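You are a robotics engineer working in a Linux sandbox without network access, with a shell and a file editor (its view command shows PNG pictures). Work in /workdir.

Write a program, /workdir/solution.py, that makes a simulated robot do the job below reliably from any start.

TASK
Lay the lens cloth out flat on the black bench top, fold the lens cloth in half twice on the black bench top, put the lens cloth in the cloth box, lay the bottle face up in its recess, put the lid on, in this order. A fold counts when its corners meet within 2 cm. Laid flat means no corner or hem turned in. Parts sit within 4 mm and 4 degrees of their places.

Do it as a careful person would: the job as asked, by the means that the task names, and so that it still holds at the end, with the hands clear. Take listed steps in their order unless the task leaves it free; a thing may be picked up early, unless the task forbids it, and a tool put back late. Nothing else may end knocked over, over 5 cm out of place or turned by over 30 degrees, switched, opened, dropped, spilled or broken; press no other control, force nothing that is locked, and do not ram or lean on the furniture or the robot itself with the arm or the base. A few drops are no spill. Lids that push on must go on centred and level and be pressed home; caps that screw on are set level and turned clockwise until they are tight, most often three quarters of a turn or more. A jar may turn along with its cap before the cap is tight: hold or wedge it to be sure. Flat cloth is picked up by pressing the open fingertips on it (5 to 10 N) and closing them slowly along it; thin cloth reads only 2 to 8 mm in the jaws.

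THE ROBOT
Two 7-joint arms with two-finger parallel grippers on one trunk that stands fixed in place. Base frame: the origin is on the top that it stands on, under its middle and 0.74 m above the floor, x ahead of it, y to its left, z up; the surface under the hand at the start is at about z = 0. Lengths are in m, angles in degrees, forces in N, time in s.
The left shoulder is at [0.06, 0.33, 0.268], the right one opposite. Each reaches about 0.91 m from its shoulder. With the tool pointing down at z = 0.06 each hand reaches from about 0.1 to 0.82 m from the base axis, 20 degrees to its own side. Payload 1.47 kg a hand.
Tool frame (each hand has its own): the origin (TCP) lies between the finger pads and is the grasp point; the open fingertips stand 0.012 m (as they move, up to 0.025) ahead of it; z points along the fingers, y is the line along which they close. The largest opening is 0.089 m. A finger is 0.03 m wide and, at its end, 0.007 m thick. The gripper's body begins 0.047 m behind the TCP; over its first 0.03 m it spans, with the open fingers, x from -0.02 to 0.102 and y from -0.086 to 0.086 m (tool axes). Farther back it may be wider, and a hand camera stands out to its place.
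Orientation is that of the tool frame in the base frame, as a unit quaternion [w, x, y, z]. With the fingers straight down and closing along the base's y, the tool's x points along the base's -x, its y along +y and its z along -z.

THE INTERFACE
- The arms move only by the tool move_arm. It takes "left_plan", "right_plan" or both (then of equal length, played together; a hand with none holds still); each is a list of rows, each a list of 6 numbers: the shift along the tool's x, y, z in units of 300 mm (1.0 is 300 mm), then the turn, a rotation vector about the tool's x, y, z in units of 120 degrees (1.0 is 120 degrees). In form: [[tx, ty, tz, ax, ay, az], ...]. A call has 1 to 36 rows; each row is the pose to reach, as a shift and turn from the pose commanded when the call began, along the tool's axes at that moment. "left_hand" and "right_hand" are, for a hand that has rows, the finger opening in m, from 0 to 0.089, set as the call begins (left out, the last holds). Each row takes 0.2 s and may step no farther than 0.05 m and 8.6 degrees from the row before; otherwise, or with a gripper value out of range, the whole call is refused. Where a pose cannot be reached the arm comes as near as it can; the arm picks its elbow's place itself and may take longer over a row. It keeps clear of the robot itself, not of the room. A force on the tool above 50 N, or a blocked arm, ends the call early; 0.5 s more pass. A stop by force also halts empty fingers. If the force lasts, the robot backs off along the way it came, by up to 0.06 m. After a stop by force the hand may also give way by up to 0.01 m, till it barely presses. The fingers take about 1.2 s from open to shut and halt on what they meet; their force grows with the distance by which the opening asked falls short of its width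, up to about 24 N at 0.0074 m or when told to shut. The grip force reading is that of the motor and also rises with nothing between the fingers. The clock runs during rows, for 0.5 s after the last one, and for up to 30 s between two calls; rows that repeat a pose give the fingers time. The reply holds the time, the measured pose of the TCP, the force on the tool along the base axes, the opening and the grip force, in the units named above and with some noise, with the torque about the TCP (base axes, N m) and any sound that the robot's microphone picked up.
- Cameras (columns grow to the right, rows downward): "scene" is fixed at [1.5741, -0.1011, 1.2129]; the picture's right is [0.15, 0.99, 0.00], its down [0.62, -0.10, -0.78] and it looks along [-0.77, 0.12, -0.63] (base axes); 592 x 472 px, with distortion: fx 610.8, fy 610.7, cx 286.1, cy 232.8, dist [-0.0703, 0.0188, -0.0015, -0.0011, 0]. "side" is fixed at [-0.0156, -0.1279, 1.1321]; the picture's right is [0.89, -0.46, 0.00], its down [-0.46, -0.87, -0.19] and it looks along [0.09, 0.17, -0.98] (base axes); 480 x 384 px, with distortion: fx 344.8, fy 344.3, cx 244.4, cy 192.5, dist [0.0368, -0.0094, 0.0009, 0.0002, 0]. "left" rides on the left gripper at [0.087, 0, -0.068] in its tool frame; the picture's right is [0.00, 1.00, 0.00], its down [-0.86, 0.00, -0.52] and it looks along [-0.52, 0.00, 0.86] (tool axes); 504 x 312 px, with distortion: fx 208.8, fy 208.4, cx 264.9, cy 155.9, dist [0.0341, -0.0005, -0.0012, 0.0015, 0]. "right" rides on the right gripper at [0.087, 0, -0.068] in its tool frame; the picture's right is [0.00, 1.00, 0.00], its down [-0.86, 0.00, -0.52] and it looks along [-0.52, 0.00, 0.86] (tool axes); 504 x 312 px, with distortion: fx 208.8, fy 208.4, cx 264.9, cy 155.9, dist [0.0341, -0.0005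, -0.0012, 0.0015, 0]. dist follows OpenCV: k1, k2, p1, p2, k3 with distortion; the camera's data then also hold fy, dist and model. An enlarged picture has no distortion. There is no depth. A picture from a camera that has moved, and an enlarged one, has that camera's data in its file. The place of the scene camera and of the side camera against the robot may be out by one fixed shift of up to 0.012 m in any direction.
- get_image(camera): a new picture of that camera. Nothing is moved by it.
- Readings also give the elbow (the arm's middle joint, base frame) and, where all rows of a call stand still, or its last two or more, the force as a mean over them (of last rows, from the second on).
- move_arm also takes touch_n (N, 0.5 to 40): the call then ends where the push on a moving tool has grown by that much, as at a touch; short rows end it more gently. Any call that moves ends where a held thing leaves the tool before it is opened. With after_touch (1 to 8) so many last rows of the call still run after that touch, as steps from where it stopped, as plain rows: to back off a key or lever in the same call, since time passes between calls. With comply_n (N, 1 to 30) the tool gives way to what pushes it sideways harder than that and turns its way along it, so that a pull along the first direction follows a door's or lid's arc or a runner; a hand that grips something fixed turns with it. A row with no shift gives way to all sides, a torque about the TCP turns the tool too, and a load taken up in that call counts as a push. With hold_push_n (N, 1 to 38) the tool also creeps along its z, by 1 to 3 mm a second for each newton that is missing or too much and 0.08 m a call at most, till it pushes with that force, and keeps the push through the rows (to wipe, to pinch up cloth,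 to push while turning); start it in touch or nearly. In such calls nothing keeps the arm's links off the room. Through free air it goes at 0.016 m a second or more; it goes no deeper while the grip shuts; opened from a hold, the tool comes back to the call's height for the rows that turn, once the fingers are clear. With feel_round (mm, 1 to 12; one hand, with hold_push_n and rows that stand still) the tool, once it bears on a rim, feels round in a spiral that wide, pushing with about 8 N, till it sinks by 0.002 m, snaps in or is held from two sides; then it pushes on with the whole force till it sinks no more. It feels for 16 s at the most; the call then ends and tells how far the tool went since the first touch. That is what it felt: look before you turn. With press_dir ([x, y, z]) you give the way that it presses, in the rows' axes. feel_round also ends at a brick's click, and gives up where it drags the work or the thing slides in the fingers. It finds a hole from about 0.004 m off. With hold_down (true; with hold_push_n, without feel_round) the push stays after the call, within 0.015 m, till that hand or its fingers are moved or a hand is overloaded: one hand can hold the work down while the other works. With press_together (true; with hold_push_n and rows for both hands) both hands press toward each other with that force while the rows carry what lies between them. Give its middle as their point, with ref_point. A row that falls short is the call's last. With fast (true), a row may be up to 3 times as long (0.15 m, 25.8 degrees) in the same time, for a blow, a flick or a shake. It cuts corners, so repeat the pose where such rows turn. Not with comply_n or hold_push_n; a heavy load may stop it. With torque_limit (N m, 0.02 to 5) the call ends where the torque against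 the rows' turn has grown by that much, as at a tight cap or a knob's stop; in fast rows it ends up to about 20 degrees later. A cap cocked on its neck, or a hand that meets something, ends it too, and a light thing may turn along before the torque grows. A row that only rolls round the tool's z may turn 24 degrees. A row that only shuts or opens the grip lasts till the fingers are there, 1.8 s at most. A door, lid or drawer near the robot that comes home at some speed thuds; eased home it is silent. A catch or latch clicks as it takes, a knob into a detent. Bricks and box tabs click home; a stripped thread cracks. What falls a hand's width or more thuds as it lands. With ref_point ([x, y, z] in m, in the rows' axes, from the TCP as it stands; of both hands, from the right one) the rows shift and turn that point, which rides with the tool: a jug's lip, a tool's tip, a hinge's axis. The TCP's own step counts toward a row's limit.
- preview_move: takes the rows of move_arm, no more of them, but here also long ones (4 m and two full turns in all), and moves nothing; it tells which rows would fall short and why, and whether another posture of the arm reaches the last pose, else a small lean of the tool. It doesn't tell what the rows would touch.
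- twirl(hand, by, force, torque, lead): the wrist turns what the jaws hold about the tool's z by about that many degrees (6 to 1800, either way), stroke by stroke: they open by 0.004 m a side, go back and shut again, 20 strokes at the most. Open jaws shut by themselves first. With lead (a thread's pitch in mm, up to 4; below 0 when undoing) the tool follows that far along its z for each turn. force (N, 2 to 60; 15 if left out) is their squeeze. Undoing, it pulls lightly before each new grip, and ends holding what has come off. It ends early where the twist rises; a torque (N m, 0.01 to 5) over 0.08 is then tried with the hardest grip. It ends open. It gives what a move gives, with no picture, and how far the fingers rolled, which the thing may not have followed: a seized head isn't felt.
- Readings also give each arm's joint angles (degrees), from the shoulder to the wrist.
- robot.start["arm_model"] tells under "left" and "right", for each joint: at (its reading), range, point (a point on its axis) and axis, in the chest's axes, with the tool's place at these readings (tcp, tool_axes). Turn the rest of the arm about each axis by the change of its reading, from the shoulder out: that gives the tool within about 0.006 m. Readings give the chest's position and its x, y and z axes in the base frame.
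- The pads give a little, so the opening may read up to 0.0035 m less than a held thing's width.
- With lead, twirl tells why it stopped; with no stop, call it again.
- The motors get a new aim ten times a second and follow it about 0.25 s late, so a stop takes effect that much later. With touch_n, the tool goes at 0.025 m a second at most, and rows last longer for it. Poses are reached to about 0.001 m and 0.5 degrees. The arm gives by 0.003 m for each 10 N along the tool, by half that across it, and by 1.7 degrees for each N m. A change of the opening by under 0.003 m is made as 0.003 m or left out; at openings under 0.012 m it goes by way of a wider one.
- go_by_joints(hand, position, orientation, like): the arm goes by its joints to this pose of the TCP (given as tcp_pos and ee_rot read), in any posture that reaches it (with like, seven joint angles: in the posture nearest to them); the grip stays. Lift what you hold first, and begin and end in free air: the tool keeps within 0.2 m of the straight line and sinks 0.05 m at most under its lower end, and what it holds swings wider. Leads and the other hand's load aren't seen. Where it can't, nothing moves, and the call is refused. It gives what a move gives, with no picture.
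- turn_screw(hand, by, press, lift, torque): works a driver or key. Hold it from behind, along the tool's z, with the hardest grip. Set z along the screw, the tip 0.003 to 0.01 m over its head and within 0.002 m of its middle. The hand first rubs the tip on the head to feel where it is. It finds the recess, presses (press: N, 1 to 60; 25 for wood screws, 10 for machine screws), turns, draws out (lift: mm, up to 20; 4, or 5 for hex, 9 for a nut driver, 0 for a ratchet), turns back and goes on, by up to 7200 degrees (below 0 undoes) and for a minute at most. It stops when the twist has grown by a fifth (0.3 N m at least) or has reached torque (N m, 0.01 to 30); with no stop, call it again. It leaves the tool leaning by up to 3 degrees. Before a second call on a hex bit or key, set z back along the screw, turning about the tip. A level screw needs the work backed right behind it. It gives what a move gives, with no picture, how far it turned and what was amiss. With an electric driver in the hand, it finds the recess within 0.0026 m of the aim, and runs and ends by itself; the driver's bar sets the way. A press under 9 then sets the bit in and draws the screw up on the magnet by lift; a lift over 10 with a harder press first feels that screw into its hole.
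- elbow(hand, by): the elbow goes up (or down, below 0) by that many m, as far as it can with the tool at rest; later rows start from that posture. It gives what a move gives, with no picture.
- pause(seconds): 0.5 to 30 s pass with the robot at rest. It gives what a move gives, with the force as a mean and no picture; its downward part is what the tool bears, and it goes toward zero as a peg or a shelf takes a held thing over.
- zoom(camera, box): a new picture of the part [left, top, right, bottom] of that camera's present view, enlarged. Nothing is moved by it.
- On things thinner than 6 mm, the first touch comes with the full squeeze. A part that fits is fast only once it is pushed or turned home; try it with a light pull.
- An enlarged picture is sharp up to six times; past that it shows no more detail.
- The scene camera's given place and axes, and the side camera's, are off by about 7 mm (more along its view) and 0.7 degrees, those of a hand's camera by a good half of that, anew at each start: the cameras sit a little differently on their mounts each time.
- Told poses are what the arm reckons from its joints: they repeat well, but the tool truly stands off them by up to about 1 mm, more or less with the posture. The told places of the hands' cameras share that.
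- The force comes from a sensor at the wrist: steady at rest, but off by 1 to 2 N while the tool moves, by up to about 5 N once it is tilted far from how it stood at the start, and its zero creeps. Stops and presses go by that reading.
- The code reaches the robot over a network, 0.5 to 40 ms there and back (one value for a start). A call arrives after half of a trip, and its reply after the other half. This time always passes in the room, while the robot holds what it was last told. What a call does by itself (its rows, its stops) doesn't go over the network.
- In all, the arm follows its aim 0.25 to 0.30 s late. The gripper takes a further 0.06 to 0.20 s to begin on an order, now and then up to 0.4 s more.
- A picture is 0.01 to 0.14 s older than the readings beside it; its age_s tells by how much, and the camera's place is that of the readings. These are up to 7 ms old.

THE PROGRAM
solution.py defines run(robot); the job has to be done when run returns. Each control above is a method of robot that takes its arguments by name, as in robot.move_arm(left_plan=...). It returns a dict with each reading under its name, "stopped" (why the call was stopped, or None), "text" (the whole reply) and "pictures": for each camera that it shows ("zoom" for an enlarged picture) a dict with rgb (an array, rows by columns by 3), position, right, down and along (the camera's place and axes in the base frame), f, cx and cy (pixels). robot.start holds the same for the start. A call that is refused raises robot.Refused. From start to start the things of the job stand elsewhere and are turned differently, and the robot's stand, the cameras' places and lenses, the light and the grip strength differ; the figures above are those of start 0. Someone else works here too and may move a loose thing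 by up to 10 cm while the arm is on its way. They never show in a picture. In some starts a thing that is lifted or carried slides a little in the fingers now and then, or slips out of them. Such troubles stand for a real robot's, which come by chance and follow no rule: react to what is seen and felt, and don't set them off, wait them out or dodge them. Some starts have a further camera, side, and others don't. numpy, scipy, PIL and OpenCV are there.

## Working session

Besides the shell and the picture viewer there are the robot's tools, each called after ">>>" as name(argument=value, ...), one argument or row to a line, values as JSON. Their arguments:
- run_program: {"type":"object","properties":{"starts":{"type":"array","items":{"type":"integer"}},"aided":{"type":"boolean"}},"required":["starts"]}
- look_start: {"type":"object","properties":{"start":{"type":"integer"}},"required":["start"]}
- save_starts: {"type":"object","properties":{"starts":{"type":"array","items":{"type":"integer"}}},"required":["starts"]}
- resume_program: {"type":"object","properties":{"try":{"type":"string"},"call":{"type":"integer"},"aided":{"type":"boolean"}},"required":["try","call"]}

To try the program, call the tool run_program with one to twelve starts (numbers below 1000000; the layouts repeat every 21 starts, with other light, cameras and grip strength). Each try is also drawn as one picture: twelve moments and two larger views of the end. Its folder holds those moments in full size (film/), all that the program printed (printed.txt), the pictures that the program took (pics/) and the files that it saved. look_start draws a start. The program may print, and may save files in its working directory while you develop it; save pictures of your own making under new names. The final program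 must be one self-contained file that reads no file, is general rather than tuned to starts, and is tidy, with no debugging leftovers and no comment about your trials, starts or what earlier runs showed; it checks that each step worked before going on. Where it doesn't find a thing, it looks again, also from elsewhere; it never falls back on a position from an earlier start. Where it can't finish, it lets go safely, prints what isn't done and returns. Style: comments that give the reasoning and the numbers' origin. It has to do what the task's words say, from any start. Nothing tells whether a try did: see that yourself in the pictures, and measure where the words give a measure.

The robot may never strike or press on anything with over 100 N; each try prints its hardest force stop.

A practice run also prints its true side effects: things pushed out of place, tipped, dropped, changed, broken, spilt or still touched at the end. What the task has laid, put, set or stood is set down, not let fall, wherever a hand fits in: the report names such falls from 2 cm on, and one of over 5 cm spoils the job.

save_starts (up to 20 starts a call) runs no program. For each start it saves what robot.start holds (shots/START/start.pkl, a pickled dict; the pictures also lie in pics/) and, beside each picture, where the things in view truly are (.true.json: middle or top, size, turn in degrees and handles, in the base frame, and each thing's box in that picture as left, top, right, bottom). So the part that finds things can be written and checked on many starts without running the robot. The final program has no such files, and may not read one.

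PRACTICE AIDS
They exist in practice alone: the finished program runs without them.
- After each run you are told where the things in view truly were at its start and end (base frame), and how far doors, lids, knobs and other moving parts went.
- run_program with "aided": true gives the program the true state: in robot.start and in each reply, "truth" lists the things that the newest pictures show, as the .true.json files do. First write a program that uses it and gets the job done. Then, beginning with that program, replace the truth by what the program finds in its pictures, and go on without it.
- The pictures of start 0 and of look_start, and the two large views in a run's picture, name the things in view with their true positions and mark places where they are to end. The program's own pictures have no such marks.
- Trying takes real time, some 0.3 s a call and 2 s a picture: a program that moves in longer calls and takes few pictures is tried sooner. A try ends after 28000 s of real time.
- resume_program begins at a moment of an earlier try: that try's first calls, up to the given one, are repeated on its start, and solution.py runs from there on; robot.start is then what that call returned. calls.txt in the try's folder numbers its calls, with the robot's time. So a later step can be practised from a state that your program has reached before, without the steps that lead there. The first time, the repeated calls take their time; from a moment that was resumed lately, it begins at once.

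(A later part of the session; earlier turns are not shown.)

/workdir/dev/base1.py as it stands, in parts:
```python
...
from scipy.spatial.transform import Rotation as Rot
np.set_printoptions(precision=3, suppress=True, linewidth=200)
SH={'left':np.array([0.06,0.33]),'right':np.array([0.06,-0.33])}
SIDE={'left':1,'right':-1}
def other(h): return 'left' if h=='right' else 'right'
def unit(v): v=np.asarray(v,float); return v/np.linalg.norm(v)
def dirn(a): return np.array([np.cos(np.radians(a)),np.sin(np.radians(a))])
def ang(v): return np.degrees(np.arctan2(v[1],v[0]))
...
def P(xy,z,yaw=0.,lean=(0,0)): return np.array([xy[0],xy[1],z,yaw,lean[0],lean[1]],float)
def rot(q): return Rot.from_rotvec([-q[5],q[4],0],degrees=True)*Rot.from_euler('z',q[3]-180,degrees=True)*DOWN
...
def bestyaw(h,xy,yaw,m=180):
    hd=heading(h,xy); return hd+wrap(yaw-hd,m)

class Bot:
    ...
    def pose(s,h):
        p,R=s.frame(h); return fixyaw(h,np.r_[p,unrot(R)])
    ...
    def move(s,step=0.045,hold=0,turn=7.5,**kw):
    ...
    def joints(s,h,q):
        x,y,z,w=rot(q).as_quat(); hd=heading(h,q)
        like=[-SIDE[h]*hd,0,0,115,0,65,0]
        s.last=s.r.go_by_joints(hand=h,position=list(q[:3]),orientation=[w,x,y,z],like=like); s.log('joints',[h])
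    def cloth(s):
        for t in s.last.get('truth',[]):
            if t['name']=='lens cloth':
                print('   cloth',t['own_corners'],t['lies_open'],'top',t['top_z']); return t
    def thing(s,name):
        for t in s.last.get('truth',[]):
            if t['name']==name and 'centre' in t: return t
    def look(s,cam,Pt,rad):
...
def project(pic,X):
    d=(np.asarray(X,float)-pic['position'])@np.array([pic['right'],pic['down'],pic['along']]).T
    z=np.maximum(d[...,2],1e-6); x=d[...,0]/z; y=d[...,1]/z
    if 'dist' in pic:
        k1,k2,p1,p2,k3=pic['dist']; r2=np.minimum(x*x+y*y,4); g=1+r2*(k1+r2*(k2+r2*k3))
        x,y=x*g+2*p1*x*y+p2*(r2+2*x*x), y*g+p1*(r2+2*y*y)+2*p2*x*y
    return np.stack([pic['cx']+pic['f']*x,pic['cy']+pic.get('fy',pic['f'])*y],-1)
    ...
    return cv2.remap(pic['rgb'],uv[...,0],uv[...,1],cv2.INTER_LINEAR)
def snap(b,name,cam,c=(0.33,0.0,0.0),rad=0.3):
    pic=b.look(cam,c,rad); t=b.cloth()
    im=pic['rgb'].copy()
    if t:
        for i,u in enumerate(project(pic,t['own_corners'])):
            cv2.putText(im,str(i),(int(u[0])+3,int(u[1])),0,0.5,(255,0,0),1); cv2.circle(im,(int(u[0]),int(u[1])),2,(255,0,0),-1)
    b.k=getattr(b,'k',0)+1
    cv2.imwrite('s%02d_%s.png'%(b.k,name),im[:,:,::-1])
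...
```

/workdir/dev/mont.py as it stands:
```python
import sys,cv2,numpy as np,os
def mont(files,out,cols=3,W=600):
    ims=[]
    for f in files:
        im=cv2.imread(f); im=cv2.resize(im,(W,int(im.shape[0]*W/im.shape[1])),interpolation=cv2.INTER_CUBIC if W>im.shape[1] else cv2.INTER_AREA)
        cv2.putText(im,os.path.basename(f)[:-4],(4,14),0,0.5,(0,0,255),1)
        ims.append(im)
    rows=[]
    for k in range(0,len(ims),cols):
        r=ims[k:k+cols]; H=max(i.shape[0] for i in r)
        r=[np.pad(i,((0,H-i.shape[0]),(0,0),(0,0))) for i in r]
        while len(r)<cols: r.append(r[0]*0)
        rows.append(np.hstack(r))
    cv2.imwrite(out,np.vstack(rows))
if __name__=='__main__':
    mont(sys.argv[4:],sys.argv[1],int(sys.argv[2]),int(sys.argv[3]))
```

>>> run_program(
  starts=[19,2,5,14,1,8],
  aided=true,
)

```text
start 19: the program ran to its end; ended at 39 s after 27 calls; force stops 4, the hardest at 60 N; side effects: none; picture: runs/007_start19/film.png
truly, at the start (base frame, m): lens cloth middle [0.311, 0.031, 0.017], its own corners [[0.355, -0.031, 0.001], [0.276, 0.034, 0.003], [0.219, 0.134, 0.001], [0.371, 0.099, 0.001]], 22% lying open; black bench top top [0.165, 0.03, 0.0], turned 90.0 degrees; cloth box top [0.343, 0.38, 0.004], turned 90.0 degrees; cleaner bottle middle [0.076, -0.133, 0.014], turned -148.0 degrees; box lid middle [0.282, -0.42, 0.019], turned 90.0 degrees; cloth box middle [0.305, 0.38, 0.025], turned 90.0 degrees
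truly, at the end (base frame, m): lens cloth middle [0.462, -0.054, 0.018], its own corners [[0.502, -0.073, 0.001], [0.419, -0.055, 0.035], [0.339, -0.037, 0.017], [0.512, -0.003, 0.001]], 20% lying open; black bench top top [0.165, 0.03, 0.0], turned 90.0 degrees; cloth box top [0.343, 0.38, 0.004], turned 90.0 degrees; cleaner bottle middle [0.076, -0.133, 0.014], turned -148.0 degrees; box lid middle [0.282, -0.42, 0.019], turned 90.0 degrees
ed as far as the arm can: row 2 (row 2: the arm would meet the other arm; short by 0.01 m and 0.0 degrees)', 'stops so far: 2, the hardest at 58 N']
[34 real 131] move6
     right [ 0.428 -0.05   0.247 -1.032  5.494 -0.852] F [34.5, -5.6, 14.9] w 0.0399 0.1 j [-46, 24, 92, 111, -20, 74, 54]
   !! ['right hand out of reach, approached as far as the arm can: row 1 (row 1: the arm would meet the other arm; short by 0.082 m and 2.0 degrees)', 'stops so far: 2, the hardest at 58 N']
   cloth [[0.502, -0.073, 0.001], [0.419, -0.055, 0.035], [0.339, -0.037, 0.017], [0.512, -0.003, 0.001]] 0.2 top 0.065
[35 real 133] move3
     right [ 0.41  -0.097  0.26  -0.344  4.471 -0.128] F [0.5, -0.8, -1.8] w 0.0399 0.1 j [-62, 33, 109, 117, -28, 79, 58]
   !! ['stops so far: 3, the hardest at 60 N', 'stopped in row 2 (left hand): the force on the tool passed its limit at 60 N (the readings are from after the stop) (hand on the other arm); the commanded pose is now the measured one']
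[36 real 136] move7
     left [  0.32   -0.021   0.275 -44.522   0.118 -11.826] F [0.4, 0.7, -0.6] w 0.0 20.9 j [31, 0, 25, 107, -6, 82, 13]
   !! ['left hand out of reach, approached as far as the arm can: row 4 (row 4: the arm would meet the other arm; short by 0.041 m and 5.0 degrees)', 'stops so far: 4, the hardest at 60 N', 'stopped in row 5 (left hand): the arm was blocked (hand on the other arm); the commanded pose is now the measured one']
   cloth [[0.502, -0.073, 0.001], [0.419, -0.055, 0.035], [0.339, -0.037, 0.017], [0.512, -0.003, 0.001]] 0.2 top 0.065
[38 real 140] move18
     left [  0.308  -0.042   0.298 -35.005   7.812 -13.072] F [0.1, -0.5, 0.0] w 0.0 21.2 j [32, 7, 26, 95, -3, 93, 24]
   !! ['left hand out of reach, approached as far as the arm can: row 3 (row 3: the arm would meet the other arm; short by 0.013 m and 1.0 degrees)', 'stops so far: 5, the hardest at 60 N', 'stopped in row 4 (left hand): the arm was blocked (hand on the other arm); the commanded pose is now the measured one']
[39 real 141] move1
     right [ 0.358 -0.124  0.285 -1.763 25.737 -1.782] F [0.3, 0.3, -0.5] w 0.0399 0.0 j [-60, 36, 105, 111, -13, 95, 55]
   !! ['stops so far: 6, the hardest at 60 N', 'stopped in row 1 (left hand): the force on the tool passed its limit at 59 N (the readings are from after the stop) (hand on the other arm); the commanded pose is now the measured one']
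   cloth [[0.502, -0.073, 0.001], [0.419, -0.055, 0.035], [0.339, -0.037, 0.017], [0.512, -0.003, 0.001]] 0.2 top 0.065

start 2: the program ran to its end; ended at 45 s after 27 calls; force stops 0; side effects: lens cloth is still touched; picture: runs/007_start2/film.png
truly, at the start (base frame, m): lens cloth middle [0.244, 0.02, 0.02], its own corners [[0.269, -0.047, 0.001], [0.246, 0.034, 0.001], [0.214, 0.162, 0.001], [0.307, 0.046, 0.001]], 20% lying open; black bench top top [0.165, 0.03, 0.0], turned 90.0 degrees; cloth box top [0.343, 0.38, 0.004], turned 90.0 degrees; cleaner bottle middle [0.023, -0.206, 0.014], turned -93.0 degrees; box lid middle [0.331, -0.409, 0.019], turned 87.0 degrees; cloth box middle [0.305, 0.38, 0.025], turned 90.0 degrees
truly, at the end (base frame, m): lens cloth middle [0.329, 0.128, 0.021], its own corners [[0.37, 0.16, 0.001], [0.338, 0.275, 0.109], [0.318, 0.155, 0.001], [0.315, -0.082, 0.001]], 53% lying open; black bench top top [0.165, 0.03, 0.0], turned 90.0 degrees; cloth box top [0.343, 0.38, 0.004], turned 90.0 degrees; cleaner bottle middle [0.023, -0.206, 0.014], turned -93.0 degrees; box lid middle [0.331, -0.409, 0.019], turned 87.0 degrees; cloth box middle [0.305, 0.38, 0.025], turned 90.0 degrees
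 -0.077, 0.001], [0.368, 0.005, 0.002], [0.286, -0.012, 0.002], [0.396, -0.136, 0.023]] 0.18 top 0.084
[26 real 80] move9
     left [  0.365  -0.008   0.031 -12.971   0.215  -0.14 ] F [-0.1, -0.2, 0.2] w 0.0403 0.0 j [23, 19, 23, 131, -14, 32, 45]
[27 real 83] move2
     left [  0.365  -0.008   0.028 -12.971   0.026   0.228] F [-0.9, 0.3, 5.2] w 0.0403 0.6 j [23, 19, 23, 131, -14, 31, 45]
[28 real 89] move1
     left [  0.366  -0.009   0.028 -12.971   0.052   0.455] F [-0.9, -1.0, 5.8] w 0.0025 27.7 j [23, 19, 23, 131, -14, 30, 45]
   cloth [[0.365, -0.069, 0.001], [0.373, -0.01, 0.017], [0.286, -0.012, 0.002], [0.396, -0.133, 0.025]] 0.18 top 0.084
[31 real 99] move9
     left [ 0.47   0.108  0.357 -0.115  0.344 -0.23 ] F [-0.6, -0.1, -0.6] w 0.0025 27.8 j [9, -2, 18, 97, 0, 84, 27]
     right [ 0.471 -0.051  0.361 -0.229 -0.115 -0.114] F [-0.4, 0.1, 0.1] w 0.0037 8.5 j [5, 4, 29, 90, -2, 85, 36]
   cloth [[0.496, -0.053, 0.169], [0.478, 0.109, 0.346], [0.422, -0.005, 0.139], [0.536, -0.013, 0.316]] 0.15 top 0.367
[34 real 112] move10
     left [ 0.221  0.111  0.059 -0.115 -0.344 -0.343] F [-0.3, -0.2, -0.1] w 0.0025 27.4 j [27, -20, 30, 167, 19, 31, 40]
     right [ 0.219 -0.049  0.06  -0.229  0.     0.115] F [0.0, -0.2, 0.4] w 0.0037 8.0 j [20, -11, 42, 158, 14, 30, 50]
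[35 real 116] move1
     right [ 0.221 -0.049  0.06   0.229  0.115 -0.344] F [-0.1, -0.3, 0.3] w 0.0397 0.0 j [20, -10, 41, 158, 14, 30, 49]
[36 real 120] move4
     right [ 0.36  -0.07   0.3   -0.235 24.71  -0.051] F [-0.5, 0.3, 1.2] w 0.0397 0.1 j [10, 1, 22, 103, 12, 96, 32]
   cloth [[0.357, -0.041, 0.001], [0.23, 0.112, 0.048], [0.347, 0.001, 0.005], [0.284, -0.019, 0.03]] 0.28 top 0.063
[37 real 124] move3
     right [ 0.36  -0.35   0.3    0.115  0.23  -0.344] F [-0.4, -0.4, 0.1] w 0.0397 0.1 j [-2, -35, -1, 136, 0, 79, -3]
[40 real 134] move11
     left [  0.331  -0.118   0.48  -29.656   0.111  -0.029] F [-0.6, -0.3, -0.6] w 0.0025 28.1 j [42, 27, 34, 39, -16, 116, 36]
   cloth [[0.31, -0.137, 0.192], [0.338, -0.122, 0.469], [0.369, -0.064, 0.212], [0.326, -0.216, 0.062]] 0.17 top 0.484
[44 real 145] move14
     left [  0.331   0.279   0.119 -30.158  -0.051   0.251] F [-0.4, -0.3, -0.3] w 0.0025 28.7 j [7, -30, 3, 164, 2, 46, -21]
[45 real 149] move3
     right [ 0.331 -0.121  0.279 -0.    24.958  0.231] F [-0.6, 0.6, 0.7] w 0.0397 0.1 j [7, -8, 19, 116, 13, 94, 25]
   cloth [[0.37, 0.16, 0.001], [0.338, 0.275, 0.109], [0.318, 0.155, 0.001], [0.315, -0.082, 0.001]] 0.53 top 0.124

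start 5: the program ran to its end; ended at 36 s after 27 calls; force stops 4, the hardest at 79 N; side effects: none; picture: runs/007_start5/film.png
truly, at the start (base frame, m): lens cloth middle [0.212, 0.088, 0.022], its own corners [[0.271, 0.034, 0.001], [0.192, 0.08, 0.001], [0.086, 0.146, 0.001], [0.159, 0.085, 0.005]], 20% lying open; black bench top top [0.165, 0.03, 0.0], turned 90.0 degrees; cloth box top [0.343, 0.38, 0.004], turned 90.0 degrees; cleaner bottle middle [0.127, -0.17, 0.014], turned -157.0 degrees; box lid middle [0.344, -0.381, 0.019], turned -168.0 degrees; cloth box middle [0.305, 0.38, 0.025], turned 90.0 degrees
truly, at the end (base frame, m): lens cloth middle [0.399, -0.069, 0.028], its own corners [[0.46, -0.09, 0.001], [0.369, -0.062, 0.019], [0.405, -0.086, 0.001], [0.315, -0.073, 0.001]], 14% lying open; black bench top top [0.165, 0.03, 0.0], turned 90.0 degrees; cloth box top [0.343, 0.38, 0.004], turned 90.0 degrees; cleaner bottle middle [0.127, -0.17, 0.014], turned -157.0 degrees; box lid middle [0.344, -0.381, 0.019], turned -168.0 degrees
n the other arm); the commanded pose is now the measured one']
[32 real 126] move7
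     right [ 0.401 -0.06   0.212 -1.609  7.827  1.726] F [1.4, 0.6, 0.3] w 0.0321 1.1 j [-48, 23, 93, 117, -19, 72, 55]
   !! ['right hand out of reach, approached as far as the arm can: row 3 (row 3: the arm would meet the other arm; short by 0.044 m and 1.0 degrees)', 'stops so far: 3, the hardest at 57 N', 'stopped in row 4 (right hand): the force on the tool passed its limit at 50 N (the readings are from after the stop) (hand on the other arm); the commanded pose is now the measured one']
[33 real 128] move5
     right [ 0.377 -0.057  0.199 -0.919  8.957  1.304] F [20.2, 0.9, 4.2] w 0.0239 0.0 j [-52, 23, 98, 122, -18, 69, 56]
   !! ['right hand out of reach, approached as far as the arm can: row 1 (row 1: the arm would meet the other arm; short by 0.067 m and 3.0 degrees)', 'stops so far: 3, the hardest at 57 N']
   cloth [[0.46, -0.09, 0.001], [0.369, -0.062, 0.019], [0.405, -0.086, 0.001], [0.315, -0.073, 0.001]] 0.14 top 0.079
[34 real 129] move3
     right [ 0.361 -0.109  0.222 -1.266  7.086  7.952] F [12.0, 1.2, -7.8] w 0.0239 0.1 j [-65, 29, 113, 125, -26, 80, 61]
   !! ['stops so far: 4, the hardest at 79 N', 'stopped in row 2 (left hand): the force on the tool passed its limit at 79 N (the readings are from after the stop) (hand on the other arm); the commanded pose is now the measured one']
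[35 real 130] move6
     left [  0.32   -0.059   0.299 -57.571 -13.53   -1.481] F [0.1, 0.1, -0.2] w 0.0 0.1 j [29, -7, 30, 114, -9, 66, 5]
   !! ['left hand out of reach, approached as far as the arm can: row 2 (row 2: the arm would meet the other arm; short by 0.035 m and 6.0 degrees)', 'stops so far: 4, the hardest at 79 N']
   cloth [[0.46, -0.09, 0.001], [0.369, -0.062, 0.019], [0.405, -0.086, 0.001], [0.315, -0.073, 0.001]] 0.14 top 0.079
[36 real 133] move18
     left [  0.32   -0.059   0.299 -57.571 -13.584  -1.581] F [-0.1, 0.1, 0.1] w 0.0 0.0 j [29, -7, 30, 114, -9, 66, 5]
   !! ['left hand out of reach, approached as far as the arm can: row 1 (row 1: the arm would meet the other arm; short by 0.031 m and 6.0 degrees)', 'stops so far: 4, the hardest at 79 N']
[36 real 135] move1
     right [ 0.328 -0.118  0.274  0.    25.651  2.195] F [3.9, 10.7, -17.3] w 0.0239 0.1 j [-62, 35, 109, 116, -13, 95, 56]
   !! ['stops so far: 4, the hardest at 79 N']
   cloth [[0.46, -0.09, 0.001], [0.369, -0.062, 0.019], [0.405, -0.086, 0.001], [0.315, -0.073, 0.001]] 0.14 top 0.079

start 14: the program ran to its end; ended at 39 s after 27 calls; force stops 0; side effects: none; picture: runs/007_start14/film.png
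truly, at the start (base frame, m): lens cloth middle [0.254, 0.035, 0.023], its own corners [[0.308, -0.017, 0.001], [0.246, 0.016, 0.001], [0.186, 0.137, 0.002], [0.216, 0.011, 0.029]], 19% lying open; black bench top top [0.165, 0.03, 0.0], turned 90.0 degrees; cloth box top [0.343, 0.38, 0.004], turned 90.0 degrees; cleaner bottle middle [0.072, -0.174, 0.014], turned -77.0 degrees; box lid middle [0.343, -0.341, 0.019], turned -178.0 degrees; cloth box middle [0.305, 0.38, 0.025], turned 90.0 degrees
truly, at the end (base frame, m): lens cloth middle [0.336, -0.08, 0.02], its own corners [[0.395, -0.186, 0.012], [0.413, -0.012, 0.001], [0.292, -0.139, 0.017], [0.271, -0.072, 0.042]], 24% lying open; black bench top top [0.165, 0.03, 0.0], turned 90.0 degrees; cloth box top [0.343, 0.38, 0.004], turned 90.0 degrees; cleaner bottle middle [0.072, -0.174, 0.014], turned -77.0 degrees; box lid middle [0.343, -0.341, 0.019], turned -178.0 degrees; cloth box middle [0.305, 0.38, 0.025], turned 90.0 degrees
061, 0.001], [0.251, -0.088, 0.001], [0.286, -0.184, 0.063]] 0.17 top 0.092
[27 real 94] move9
     left [  0.392  -0.04    0.099 -19.697   0.849   0.202] F [5.5, 2.5, -4.3] w 0.0008 21.0 j [24, 16, 24, 120, -8, 45, 34]
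     right [ 0.355 -0.134  0.135  0.229 -0.343 -0.574] F [-5.5, -2.2, 3.7] w 0.0065 17.6 j [7, -16, 26, 148, 10, 45, 25]
   !! ['right hand out of reach, approached as far as the arm can: row 2 (row 2: the arm would meet the other arm; short by 0.012 m and 0.0 degrees)']
   cloth [[0.402, -0.197, 0.001], [0.401, -0.03, 0.058], [0.273, -0.151, 0.014], [0.316, -0.155, 0.117]] 0.15 top 0.148
[28 real 99] move14
     left [  0.403  -0.023   0.132 -17.022   0.13    0.096] F [-0.2, -0.1, 0.0] w 0.0008 21.0 j [22, 12, 24, 120, -6, 49, 33]
     right [ 0.367 -0.123  0.147 -0.229  0.115 -0.   ] F [0.5, -0.1, -0.5] w 0.0065 16.6 j [6, -13, 26, 144, 8, 48, 27]
   !! ['right hand out of reach, approached as far as the arm can: row 1 (row 1: the arm would meet the other arm; short by 0.015 m and 0.0 degrees)']
[29 real 103] move5
     right [ 0.307 -0.082  0.109 -1.948  0.334 -0.579] F [0.4, -0.8, -0.1] w 0.0403 0.0 j [12, -14, 33, 151, 12, 41, 37]
   !! ['stopped in row 4 (left hand): the held thing left the tool; the commanded pose is now the measured one']
[30 real 105] move4
     right [ 0.258 -0.036  0.173  0.344  7.794  0.482] F [-10.9, -1.9, -4.6] w 0.0403 0.1 j [17, -17, 33, 140, 17, 60, 39]
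   !! ['right hand out of reach, approached as far as the arm can: row 2 (row 2: the arm would meet the other arm; short by 0.004 m and 0.0 degrees)']
   cloth [[0.395, -0.186, 0.012], [0.413, -0.012, 0.001], [0.292, -0.139, 0.017], [0.271, -0.072, 0.042]] 0.24 top 0.06
[32 real 107] move4
     right [ 0.367 -0.349  0.303  0.115  0.23  -0.344] F [0.0, 0.0, -0.3] w 0.0403 0.1 j [1, -33, -3, 134, -1, 79, -1]
[34 real 110] move9
     left [  0.331  -0.12    0.481 -30.018  -0.081   0.14 ] F [-0.1, 0.9, 1.3] w 0.0 17.6 j [43, 27, 31, 38, -15, 116, 35]
   cloth [[0.395, -0.186, 0.012], [0.413, -0.012, 0.001], [0.292, -0.139, 0.017], [0.271, -0.072, 0.042]] 0.24 top 0.06
[38 real 115] move14
     left [  0.328   0.281   0.12  -30.018   0.      0.   ] F [-0.3, -0.1, 0.0] w 0.0 16.3 j [9, -30, 1, 164, 1, 46, -20]
[39 real 116] move3
     right [ 0.33  -0.12   0.28  -0.    24.71   0.115] F [0.1, 0.1, 0.1] w 0.0403 0.1 j [12, -8, 16, 116, 13, 94, 25]
   cloth [[0.395, -0.186, 0.012], [0.413, -0.012, 0.001], [0.292, -0.139, 0.017], [0.271, -0.072, 0.042]] 0.24 top 0.06

start 1: the program ran to its end; ended at 43 s after 27 calls; force stops 0; side effects: lens cloth is still touched; picture: runs/007_start1/film.png
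truly, at the start (base frame, m): lens cloth middle [0.234, -0.017, 0.021], its own corners [[0.276, -0.08, 0.001], [0.208, -0.026, 0.001], [0.163, 0.104, 0.001], [0.221, -0.018, 0.063]], 18% lying open; black bench top top [0.165, 0.03, 0.0], turned 90.0 degrees; cloth box top [0.343, 0.38, 0.004], turned 90.0 degrees; cleaner bottle middle [0.036, -0.148, 0.014], turned -133.0 degrees; box lid middle [0.333, -0.354, 0.019], turned -161.0 degrees; cloth box middle [0.305, 0.38, 0.025], turned 90.0 degrees
truly, at the end (base frame, m): lens cloth middle [0.305, 0.128, 0.022], its own corners [[0.325, 0.091, 0.009], [0.336, 0.294, 0.079], [0.365, 0.153, 0.001], [0.248, -0.078, 0.001]], 47% lying open; black bench top top [0.165, 0.03, 0.0], turned 90.0 degrees; cloth box top [0.343, 0.38, 0.004], turned 90.0 degrees; cleaner bottle middle [0.036, -0.148, 0.014], turned -133.0 degrees; box lid middle [0.333, -0.354, 0.019], turned -161.0 degrees; cloth box middle [0.305, 0.38, 0.025], turned 90.0 degrees
op 0.089
   cloth [[0.395, -0.051, 0.008], [0.436, 0.099, 0.001], [0.33, 0.079, 0.007], [0.321, -0.158, 0.089]] 0.3 top 0.089
[22 real 62] move8
     left [  0.431   0.086   0.031 -22.26    0.45   -0.088] F [0.2, 0.1, 0.7] w 0.0396 0.0 j [16, 16, 16, 133, -8, 30, 17]
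[23 real 66] move2
     left [  0.431   0.086   0.027 -22.148   0.157   0.203] F [-0.2, -0.4, 1.7] w 0.0396 0.2 j [16, 17, 16, 134, -9, 29, 17]
[25 real 70] move1
     left [  0.431   0.086   0.027 -22.26    0.179   0.315] F [-1.6, -0.9, 6.8] w 0.0024 28.3 j [16, 17, 16, 134, -9, 29, 17]
   cloth [[0.397, -0.043, 0.005], [0.438, 0.106, 0.001], [0.33, 0.081, 0.004], [0.321, -0.158, 0.088]] 0.31 top 0.088
[27 real 79] move8
     left [ 0.469  0.164  0.358 -0.344  0.115 -0.   ] F [0.3, -0.7, -0.1] w 0.0024 28.4 j [8, -7, 12, 103, 1, 83, 20]
     right [ 0.47  -0.104  0.361  0.229  0.115 -0.114] F [0.0, 0.8, -0.1] w 0.0043 28.1 j [0, -1, 28, 96, 1, 84, 27]
   cloth [[0.551, -0.04, 0.204], [0.467, 0.178, 0.316], [0.436, 0.01, 0.122], [0.461, -0.103, 0.37]] 0.22 top 0.37
[30 real 90] move10
     left [0.221 0.164 0.059 0.229 0.115 0.   ] F [0.1, -0.6, -0.3] w 0.0024 27.7 j [28, -31, 24, 175, 21, 35, 31]
     right [ 0.221 -0.105  0.059 -0.344 -0.343  0.116] F [0.3, 0.9, 0.5] w 0.0043 27.6 j [18, -21, 42, 166, 26, 33, 36]
[31 real 95] move1
     right [ 0.22  -0.105  0.06   0.344  0.228  0.344] F [-0.1, 0.2, 0.2] w 0.0396 0.1 j [18, -21, 41, 166, 26, 33, 35]
[32 real 98] move4
     right [ 0.359 -0.071  0.301  0.117 24.822 -0.321] F [0.0, 0.1, -0.4] w 0.0396 0.0 j [8, 0, 24, 103, 13, 96, 31]
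   cloth [[0.356, -0.052, 0.001], [0.219, 0.177, 0.016], [0.389, 0.013, 0.001], [0.132, -0.099, 0.013]] 0.39 top 0.06
[34 real 103] move3
     right [ 0.36  -0.349  0.3   -0.115  0.344  0.114] F [0.2, 0.1, -0.2] w 0.0396 0.0 j [-4, -34, 0, 136, 0, 79, -3]
[38 real 113] move12
     left [  0.329  -0.12    0.48  -29.656  -0.332   0.088] F [0.3, -0.3, -0.1] w 0.0024 28.4 j [42, 26, 34, 40, -16, 115, 36]
   cloth [[0.319, -0.083, 0.192], [0.334, -0.108, 0.438], [0.338, -0.063, 0.196], [0.306, -0.2, 0.06]] 0.18 top 0.465
[41 real 123] move14
     left [  0.33    0.282   0.121 -30.128   0.162  -0.281] F [0.5, -0.1, -0.2] w 0.0024 27.9 j [7, -30, 3, 163, 2, 46, -21]
[43 real 127] move3
     right [ 0.33  -0.121  0.28  -0.235 24.71  -0.051] F [-0.1, -0.4, -0.2] w 0.0396 0.1 j [6, -9, 21, 116, 14, 94, 24]
   cloth [[0.325, 0.091, 0.009], [0.336, 0.294, 0.079], [0.365, 0.153, 0.001], [0.248, -0.078, 0.001]] 0.47 top 0.106

start 8: the program ran to its end; ended at 45 s after 27 calls; force stops 0; side effects: lens cloth is still touched; picture: runs/007_start8/film.png
truly, at the start (base frame, m): lens cloth middle [0.247, 0.066, 0.02], its own corners [[0.284, 0.001, 0.001], [0.22, 0.058, 0.001], [0.178, 0.186, 0.001], [0.187, 0.1, 0.001]], 18% lying open; black bench top top [0.165, 0.03, 0.0], turned 90.0 degrees; cloth box top [0.343, 0.38, 0.004], turned 90.0 degrees; cleaner bottle middle [0.031, -0.193, 0.014], turned 150.0 degrees; box lid middle [0.296, -0.289, 0.019], turned 1.0 degrees; cloth box middle [0.305, 0.38, 0.025], turned 90.0 degrees
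truly, at the end (base frame, m): lens cloth middle [0.337, 0.093, 0.022], its own corners [[0.282, -0.05, 0.001], [0.372, 0.119, 0.001], [0.326, 0.281, 0.11], [0.374, 0.036, 0.001]], 45% lying open; black bench top top [0.165, 0.03, 0.0], turned 90.0 degrees; cloth box top [0.343, 0.38, 0.004], turned 90.0 degrees; cleaner bottle middle [0.031, -0.193, 0.014], turned 150.0 degrees; box lid middle [0.296, -0.289, 0.019], turned 1.0 degrees; cloth box middle [0.305, 0.38, 0.025], turned 90.0 degrees
, 0.008], [0.333, -0.143, 0.01]] 0.45 top 0.063
   cloth [[0.467, -0.065, 0.001], [0.297, 0.104, 0.001], [0.276, 0.119, 0.008], [0.333, -0.143, 0.01]] 0.45 top 0.063
[25 real 70] move7
     left [ 0.278  0.107  0.031 11.364  0.353 -0.08 ] F [-0.7, 0.0, 0.3] w 0.0396 0.1 j [9, -4, 37, 160, 7, 23, 51]
[26 real 72] move2
     left [ 0.278  0.107  0.026 11.364  0.217  0.137] F [0.0, 0.2, 1.1] w 0.0396 0.0 j [9, -3, 37, 161, 6, 21, 52]
[27 real 76] move1
     left [ 0.279  0.106  0.026 11.25  -0.148  0.331] F [-1.0, -0.7, 7.7] w 0.002 27.8 j [9, -3, 37, 161, 6, 21, 52]
   cloth [[0.466, -0.065, 0.001], [0.297, 0.117, 0.001], [0.276, 0.105, 0.017], [0.328, -0.144, 0.011]] 0.43 top 0.062
[30 real 84] move9
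     left [ 0.471  0.169  0.356  0.573  0.231 -0.343] F [0.1, -1.3, 0.3] w 0.0016 27.5 j [1, -7, 18, 103, 2, 83, 20]
     right [ 0.47  -0.108  0.36  -0.    -0.    -0.344] F [0.2, 1.4, 0.0] w 0.002 27.6 j [4, -2, 23, 97, 1, 84, 27]
   cloth [[0.59, -0.124, 0.201], [0.497, 0.095, 0.082], [0.468, 0.169, 0.347], [0.429, -0.108, 0.26]] 0.18 top 0.353
[32 real 94] move10
     left [0.22  0.167 0.06  0.    0.229 0.229] F [0.0, -1.4, 0.3] w 0.0016 28.1 j [25, -33, 28, 175, 26, 37, 28]
     right [ 0.22  -0.108  0.06   0.115 -0.115  0.114] F [0.5, 1.0, 0.1] w 0.002 27.9 j [24, -21, 35, 167, 23, 32, 38]
[34 real 97] move1
     right [ 0.22  -0.107  0.06   0.115 -0.     0.115] F [0.3, 0.0, 0.1] w 0.04 0.0 j [24, -21, 35, 167, 23, 32, 38]
[35 real 100] move4
     right [ 0.36  -0.07   0.3   -0.352 24.821 -0.192] F [0.2, 0.0, 0.4] w 0.04 0.0 j [12, 1, 20, 103, 13, 96, 32]
   cloth [[0.4, -0.108, 0.003], [0.478, 0.076, 0.001], [0.217, 0.167, 0.051], [0.234, -0.096, 0.001]] 0.69 top 0.057
[37 real 104] move3
     right [ 0.362 -0.349  0.3    0.458  0.573  0.002] F [0.2, -0.3, 0.0] w 0.04 0.0 j [-1, -34, -1, 135, -1, 79, -2]
[40 real 113] move12
     left [  0.328  -0.121   0.48  -30.128  -0.281  -0.162] F [0.1, 0.3, 0.3] w 0.0016 27.4 j [41, 28, 39, 39, -19, 116, 37]
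   cloth [[0.288, -0.198, 0.053], [0.324, -0.096, 0.198], [0.325, -0.119, 0.47], [0.389, -0.167, 0.167]] 0.12 top 0.476
[44 real 123] move14
     left [  0.329   0.279   0.119 -30.128   0.14    0.081] F [0.1, -0.1, 0.2] w 0.0016 27.5 j [2, -30, 8, 164, 6, 46, -24]
[45 real 126] move3
     right [ 0.331 -0.12   0.28   0.    24.822  0.231] F [0.1, -0.3, 0.3] w 0.04 0.0 j [9, -8, 18, 116, 13, 94, 25]
   cloth [[0.282, -0.05, 0.001], [0.372, 0.119, 0.001], [0.326, 0.281, 0.11], [0.374, 0.036, 0.001]] 0.45 top 0.116
```

```bash
cd /workdir; python3 dev/mont.py tmp/a.png 7 280 runs/007_start{2,1,8,19,5,14}/s0*.png
```

```text
(no output)
```

View /workdir/tmp/a.png

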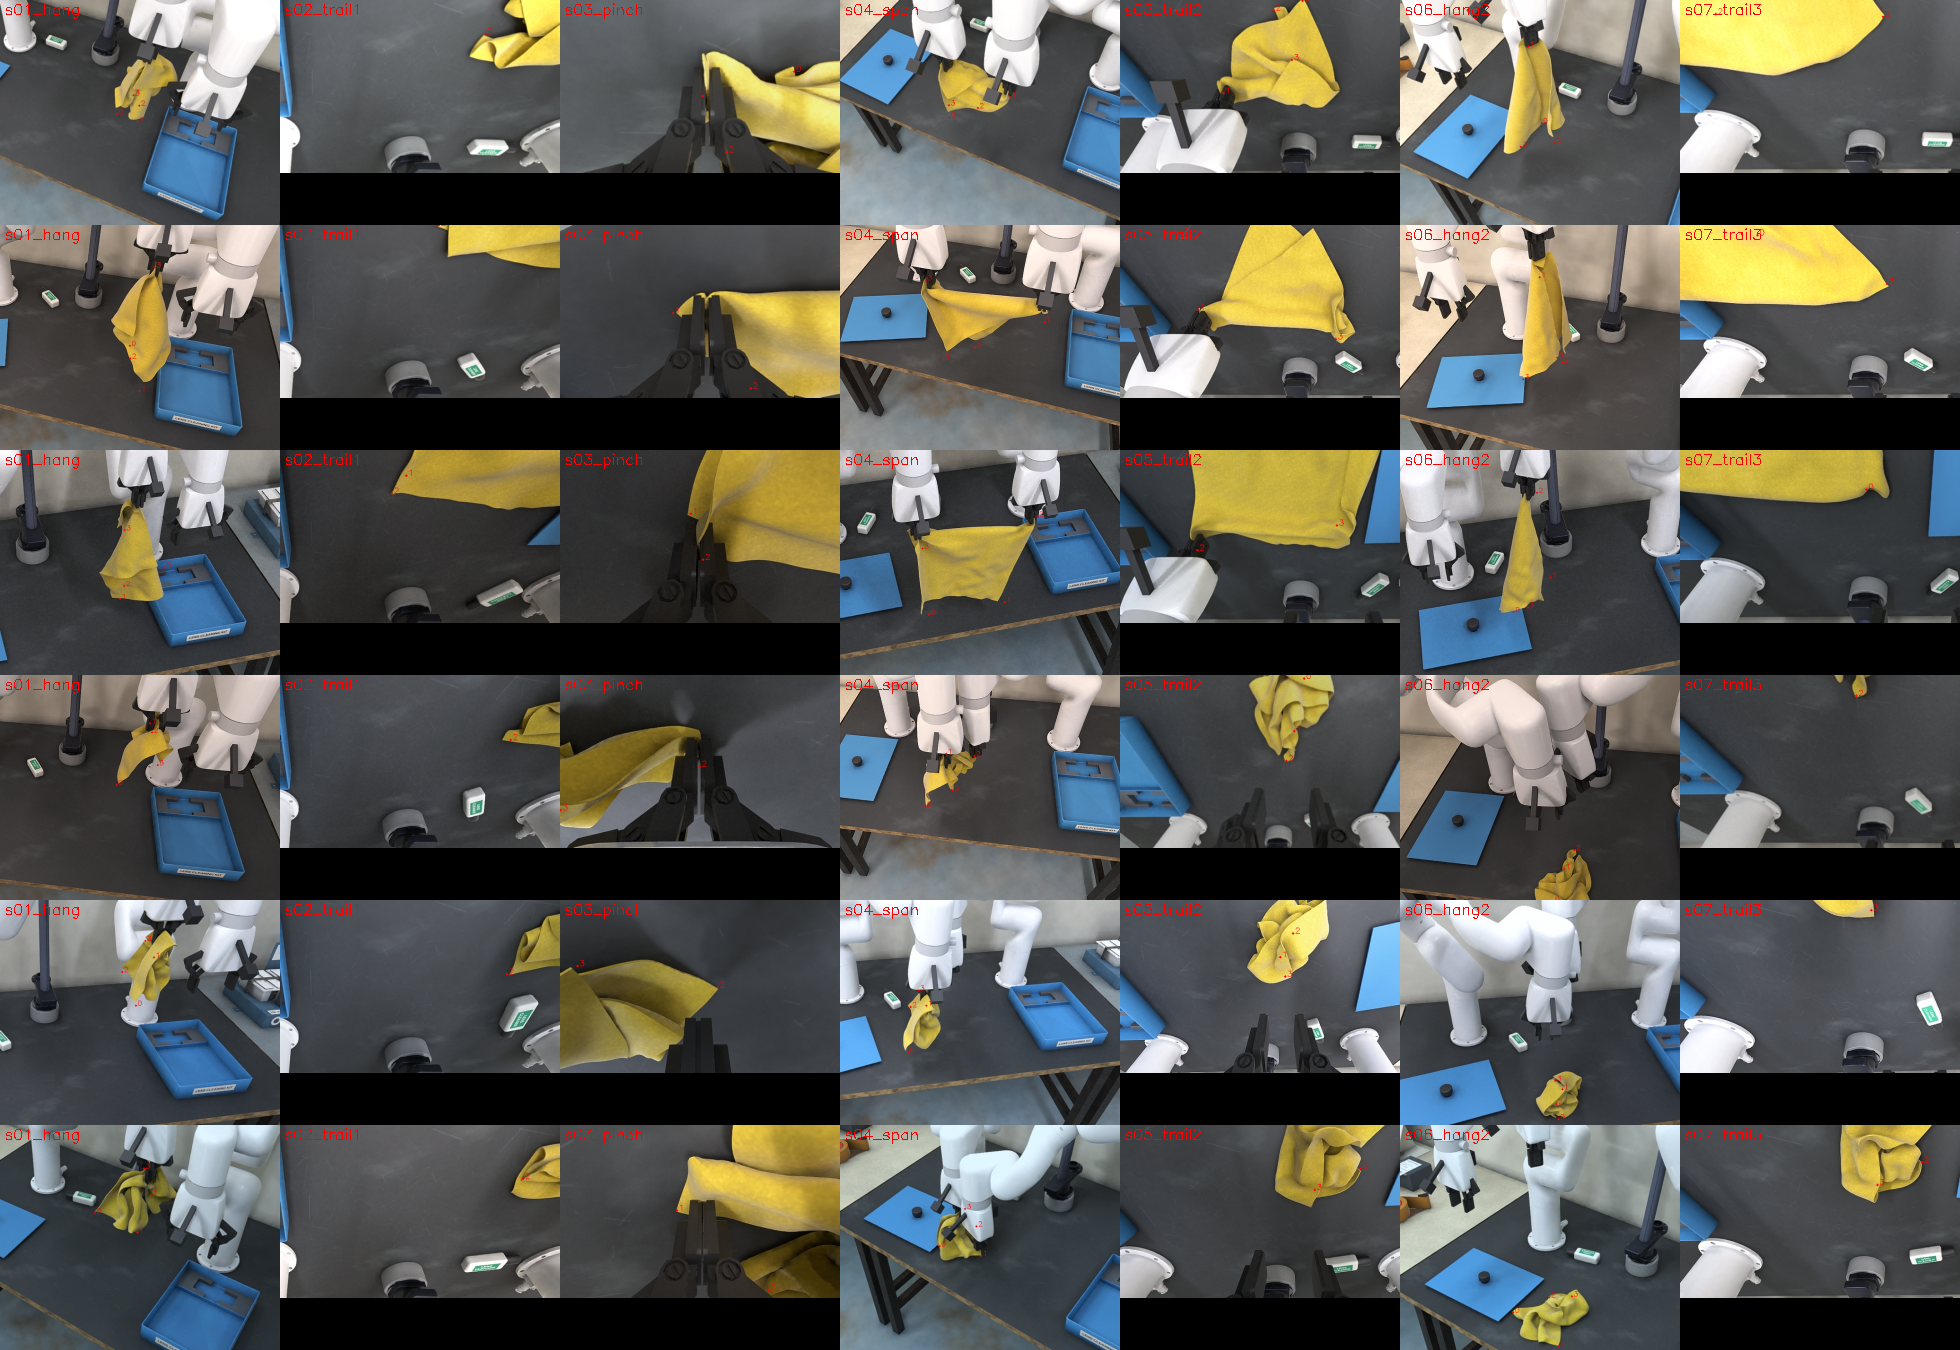

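```bash
cd /workdir; python3 - <<'EOF'
s=open('dev/base1.py').read()
s=s.replace("np.set_printoptions(","import builtins\n_log=open('log.txt','w',buffering=1)\ndef print(*a,**k): builtins.print(*a,file=_log,**k)\nsay=builtins.print\nnp.set_printoptions(",1)
s=s[:s.index('def snap(')]
s+='''
def rays(pic,uv):
    uv=np.asarray(uv,float).reshape(-1,2)
    if 'dist' in pic:
        K=np.array([[pic['f'],0,pic['cx']],[0,pic['fy'],pic['cy']],[0,0,1.]])
        n=cv2.undistortPoints(uv[:,None],K,np.array(pic['dist'],float))[:,0]
    else: n=(uv-[pic['cx'],pic['cy']])/pic['f']
    return np.c_[n,np.ones(len(n))]@np.array([pic['right'],pic['down'],pic['along']])
def onplane(pic,uv,z):
    d=rays(pic,uv); return (pic['position']+d*((z-pic['position'][2])/d[:,2])[:,None])[:,:2]
def yellow(rgb):
    f=cv2.GaussianBlur(rgb,(0,0),0.8).astype(np.float32); r,g,b_=f[...,0],f[...,1],f[...,2]
    return ((np.minimum(r,g)-b_>0.3*np.maximum(r,g)+6)&(g>0.68*r)&(g<1.25*r)).astype(np.uint8)
def outline(pic,z=0.002):
    m=yellow(pic['rgb']); cs,_=cv2.findContours(m,cv2.RETR_EXTERNAL,cv2.CHAIN_APPROX_NONE)
    c=max(cs,key=cv2.contourArea)[:,0]; o=onplane(pic,c,z)
    o=np.vstack([o,o[:1]]); s=np.r_[0,np.cumsum(np.linalg.norm(np.diff(o,axis=0),axis=1))]
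    t=np.arange(0,s[-1],0.001); o=np.c_[np.interp(t,s,o[:,0]),np.interp(t,s,o[:,1])]
    if cv2.contourArea(o.astype(np.float32),True)<0: o=o[::-1]
    return o
def corner_at(o,i,k=25):
    a=o[(i-k)%len(o)]-o[i]; c=o[(i+k)%len(o)]-o[i]
    return unit(unit(a)+unit(c)), np.degrees(np.arccos(np.clip(unit(a)@unit(c),-1,1)))
def viewpose(h,c,H=0.42,yaw=0.):
    q=P((0,0),0,yaw,-19*dirn(yaw)); q[:3]=np.array([c[0],c[1],H])-rot(q).apply([0.087,0,-0.068]); return q
def snap(b,name,cam,c=(0.33,0.0,0.0),rad=0.3,marks=()):
    pic=b.look(cam,c,rad); keep(b,name,pic,marks); return pic
def keep(b,name,pic,marks=()):
    t=b.cloth(); im=pic['rgb'].copy()
    if t:
        for i,u in enumerate(project(pic,t['own_corners'])):
            cv2.putText(im,str(i),(int(u[0])+3,int(u[1])),0,0.6,(255,0,0),2); cv2.circle(im,(int(u[0]),int(u[1])),2,(255,0,0),-1)
    for m in marks:
        u=project(pic,[m[0],m[1],0]); cv2.circle(im,(int(u[0]),int(u[1])),6,(0,0,255),2)
    b.k=getattr(b,'k',0)+1
    cv2.imwrite('s%02d_%s.png'%(b.k,name),im[:,:,::-1])
    pickle.dump((pic,t),open('s%02d_%s.pkl'%(b.k,name),'wb'))
def top(b,h,c,H=0.42,also={}):
    b.move(**{h:viewpose(h,c,H),h+'_hand':0.089},**also,fast=True)
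    return b.r.zoom(camera=h,box=[100,0,430,205])['pictures']['zoom']
def pinch(b,h,xy,close_dir,w=0.04,push=7,z0=0.08):
    yaw=bestyaw(h,xy,close_dir+90)
    b.move(**{h:P(xy,z0,yaw),h+'_hand':w},fast=True)
    b.move(**{h:P(xy,0.0265,yaw)})
    b.move(**{h:b.pose(h)},hold=2,hold_push_n=push)
    b.move(**{h:b.pose(h),h+'_hand':0.0},hold_push_n=push)
    return b.last[h+'_gripper_width']
def up(b,h,z): q=b.pose(h); q[2]=z; return q
'''
open('dev/base2.py','w').write(s)
EOF
cat dev/base2.py - > solution.py <<'EOF'
def park(h): return P((0.36,0.42*SIDE[h]),0.3,0)
def release(b,*hs):
    b.move(**{h:b.pose(h) for h in hs},**{h+'_hand':0.04 for h in hs})
    b.move(**{h:up(b,h,0.14) for h in hs},fast=True)
def run(robot):
    b=Bot(robot)
    t=b.cloth(); m=np.array(t['centre'][:2]); yb=b.thing('cloth box')['centre'][1]-0.35
    b.joints('right',P((0.36,-0.25),0.3,15))
    b.joints('left',P((0.36,0.42),0.3,0))
    y0=min(yb+0.06,0.02)
    pic=top(b,'right',m,0.32); o=outline(pic); c=o.mean(0)
    sc=[np.linalg.norm(o[i]-c)-0.001*corner_at(o,i,15)[1] for i in range(len(o))]
    i=int(np.argmax(sc)); u,a=corner_at(o,i); T=o[i]; keep(b,'init',pic,[T])
    h='left' if np.linalg.norm(T-SH['left'])>0.21 and T[1]>-0.1 else 'right'
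    if h=='left': b.move(right=park('right'),fast=True)
    for it in range(3):
        pinch(b,h,T+0.008*u,ang(u),w=0.035)
        sg=SIDE[h]; g=other(h)
        ye=y0+0.19*sg if h=='left' else y0-0.24
        b.move(**{h:[up(b,h,0.1),P((0.35,ye-sg*0.42),0.46,0)]})
        b.move(**{h:[P((0.35,ye-sg*0.03),0.07,0),P((0.35,ye),0.045,0)]})
        pic=top(b,g,(0.35,ye-sg*0.32),0.4); o=outline(pic); A=b.pose(h)[:2]
        d=np.linalg.norm(o-A,axis=1); i=int(np.argmax(d)); T=o[i]; u,a=corner_at(o,i)
        say('kite',it,'len %.3f angle %.0f'%(d[i],a))
        if d[i]>0.36: break
        keep(b,'kite',pic,[T])
        release(b,h); b.move(**{h:park(h)},fast=True); h=g
    else: return
    # hem point 9 cm from the tail
    best=None
    for sgn in (1,-1):
        j=(i+sgn*95)%len(o); dev=np.linalg.norm(o[j]-o[i]); off=abs(np.cross(np.r_[unit(T-A),0],np.r_[o[j]-A,0])[2])
        if best is None or off>best[0]: best=(off,j)
    j=best[1]; Pp=o[j]; tn=unit(o[(j+10)%len(o)]-o[j-10]); n=np.array([-tn[1],tn[0]])
    keep(b,'kite',pic,[T,Pp])
    pinch(b,g,Pp+0.008*n,ang(n),w=0.035)
    s=(np.linalg.norm(Pp-A)-0.005)/2
    yc=min(y0,yb+0.21-s)
    def both(x,z,s,yc,yaw=45): return dict(left=P((x,yc+s),z,yaw),right=P((x,yc-s),z,-yaw))
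    def seq(*ds): return {h:[d[h] for d in ds] for h in ('left','right')}
    b.move(**seq({k:up(b,k,0.1) for k in SH},both(0.25,0.32,s,yc)))
    snap(b,'span','scene',(0.25,yc,0.2),0.28)
    b.move(**seq(both(0.25,0.27,s,yc),both(0.45,0.07,s,yc),both(0.48,0.045,s,yc)))
    B=b.pose(g)[:2]; A=b.pose(h)[:2]
    release(b,g)
    pic=top(b,g,(0.32,yc-0.05*SIDE[h]),0.4); o=outline(pic)
    i=int(np.argmin(o[:,0])); T=o[i]; u,a=corner_at(o,i)
    say('tri len %.3f angle %.0f'%(np.linalg.norm(T-A),a)); keep(b,'tri',pic,[T])
    e=unit(A-T)
    pinch(b,g,T+0.010*u,ang(u),w=0.035)
    s=0.135
    b.move(**seq({k:up(b,k,0.1) for k in SH},both(0.25,0.37,s,y0,60)))
    snap(b,'span2','scene',(0.25,yc,0.2),0.28)
    b.move(**seq(both(0.2,0.33,s,y0,60),both(0.45,0.07,s,y0,60),both(0.485,0.035,s,y0,60)))
    release(b,'left','right')
    pic=top(b,'right',(0.34,y0),0.42,dict(left=park('left'))); keep(b,'flat',pic)
    say(b.cloth()['lies_open'])
EOF
```

```text
(no output)
```

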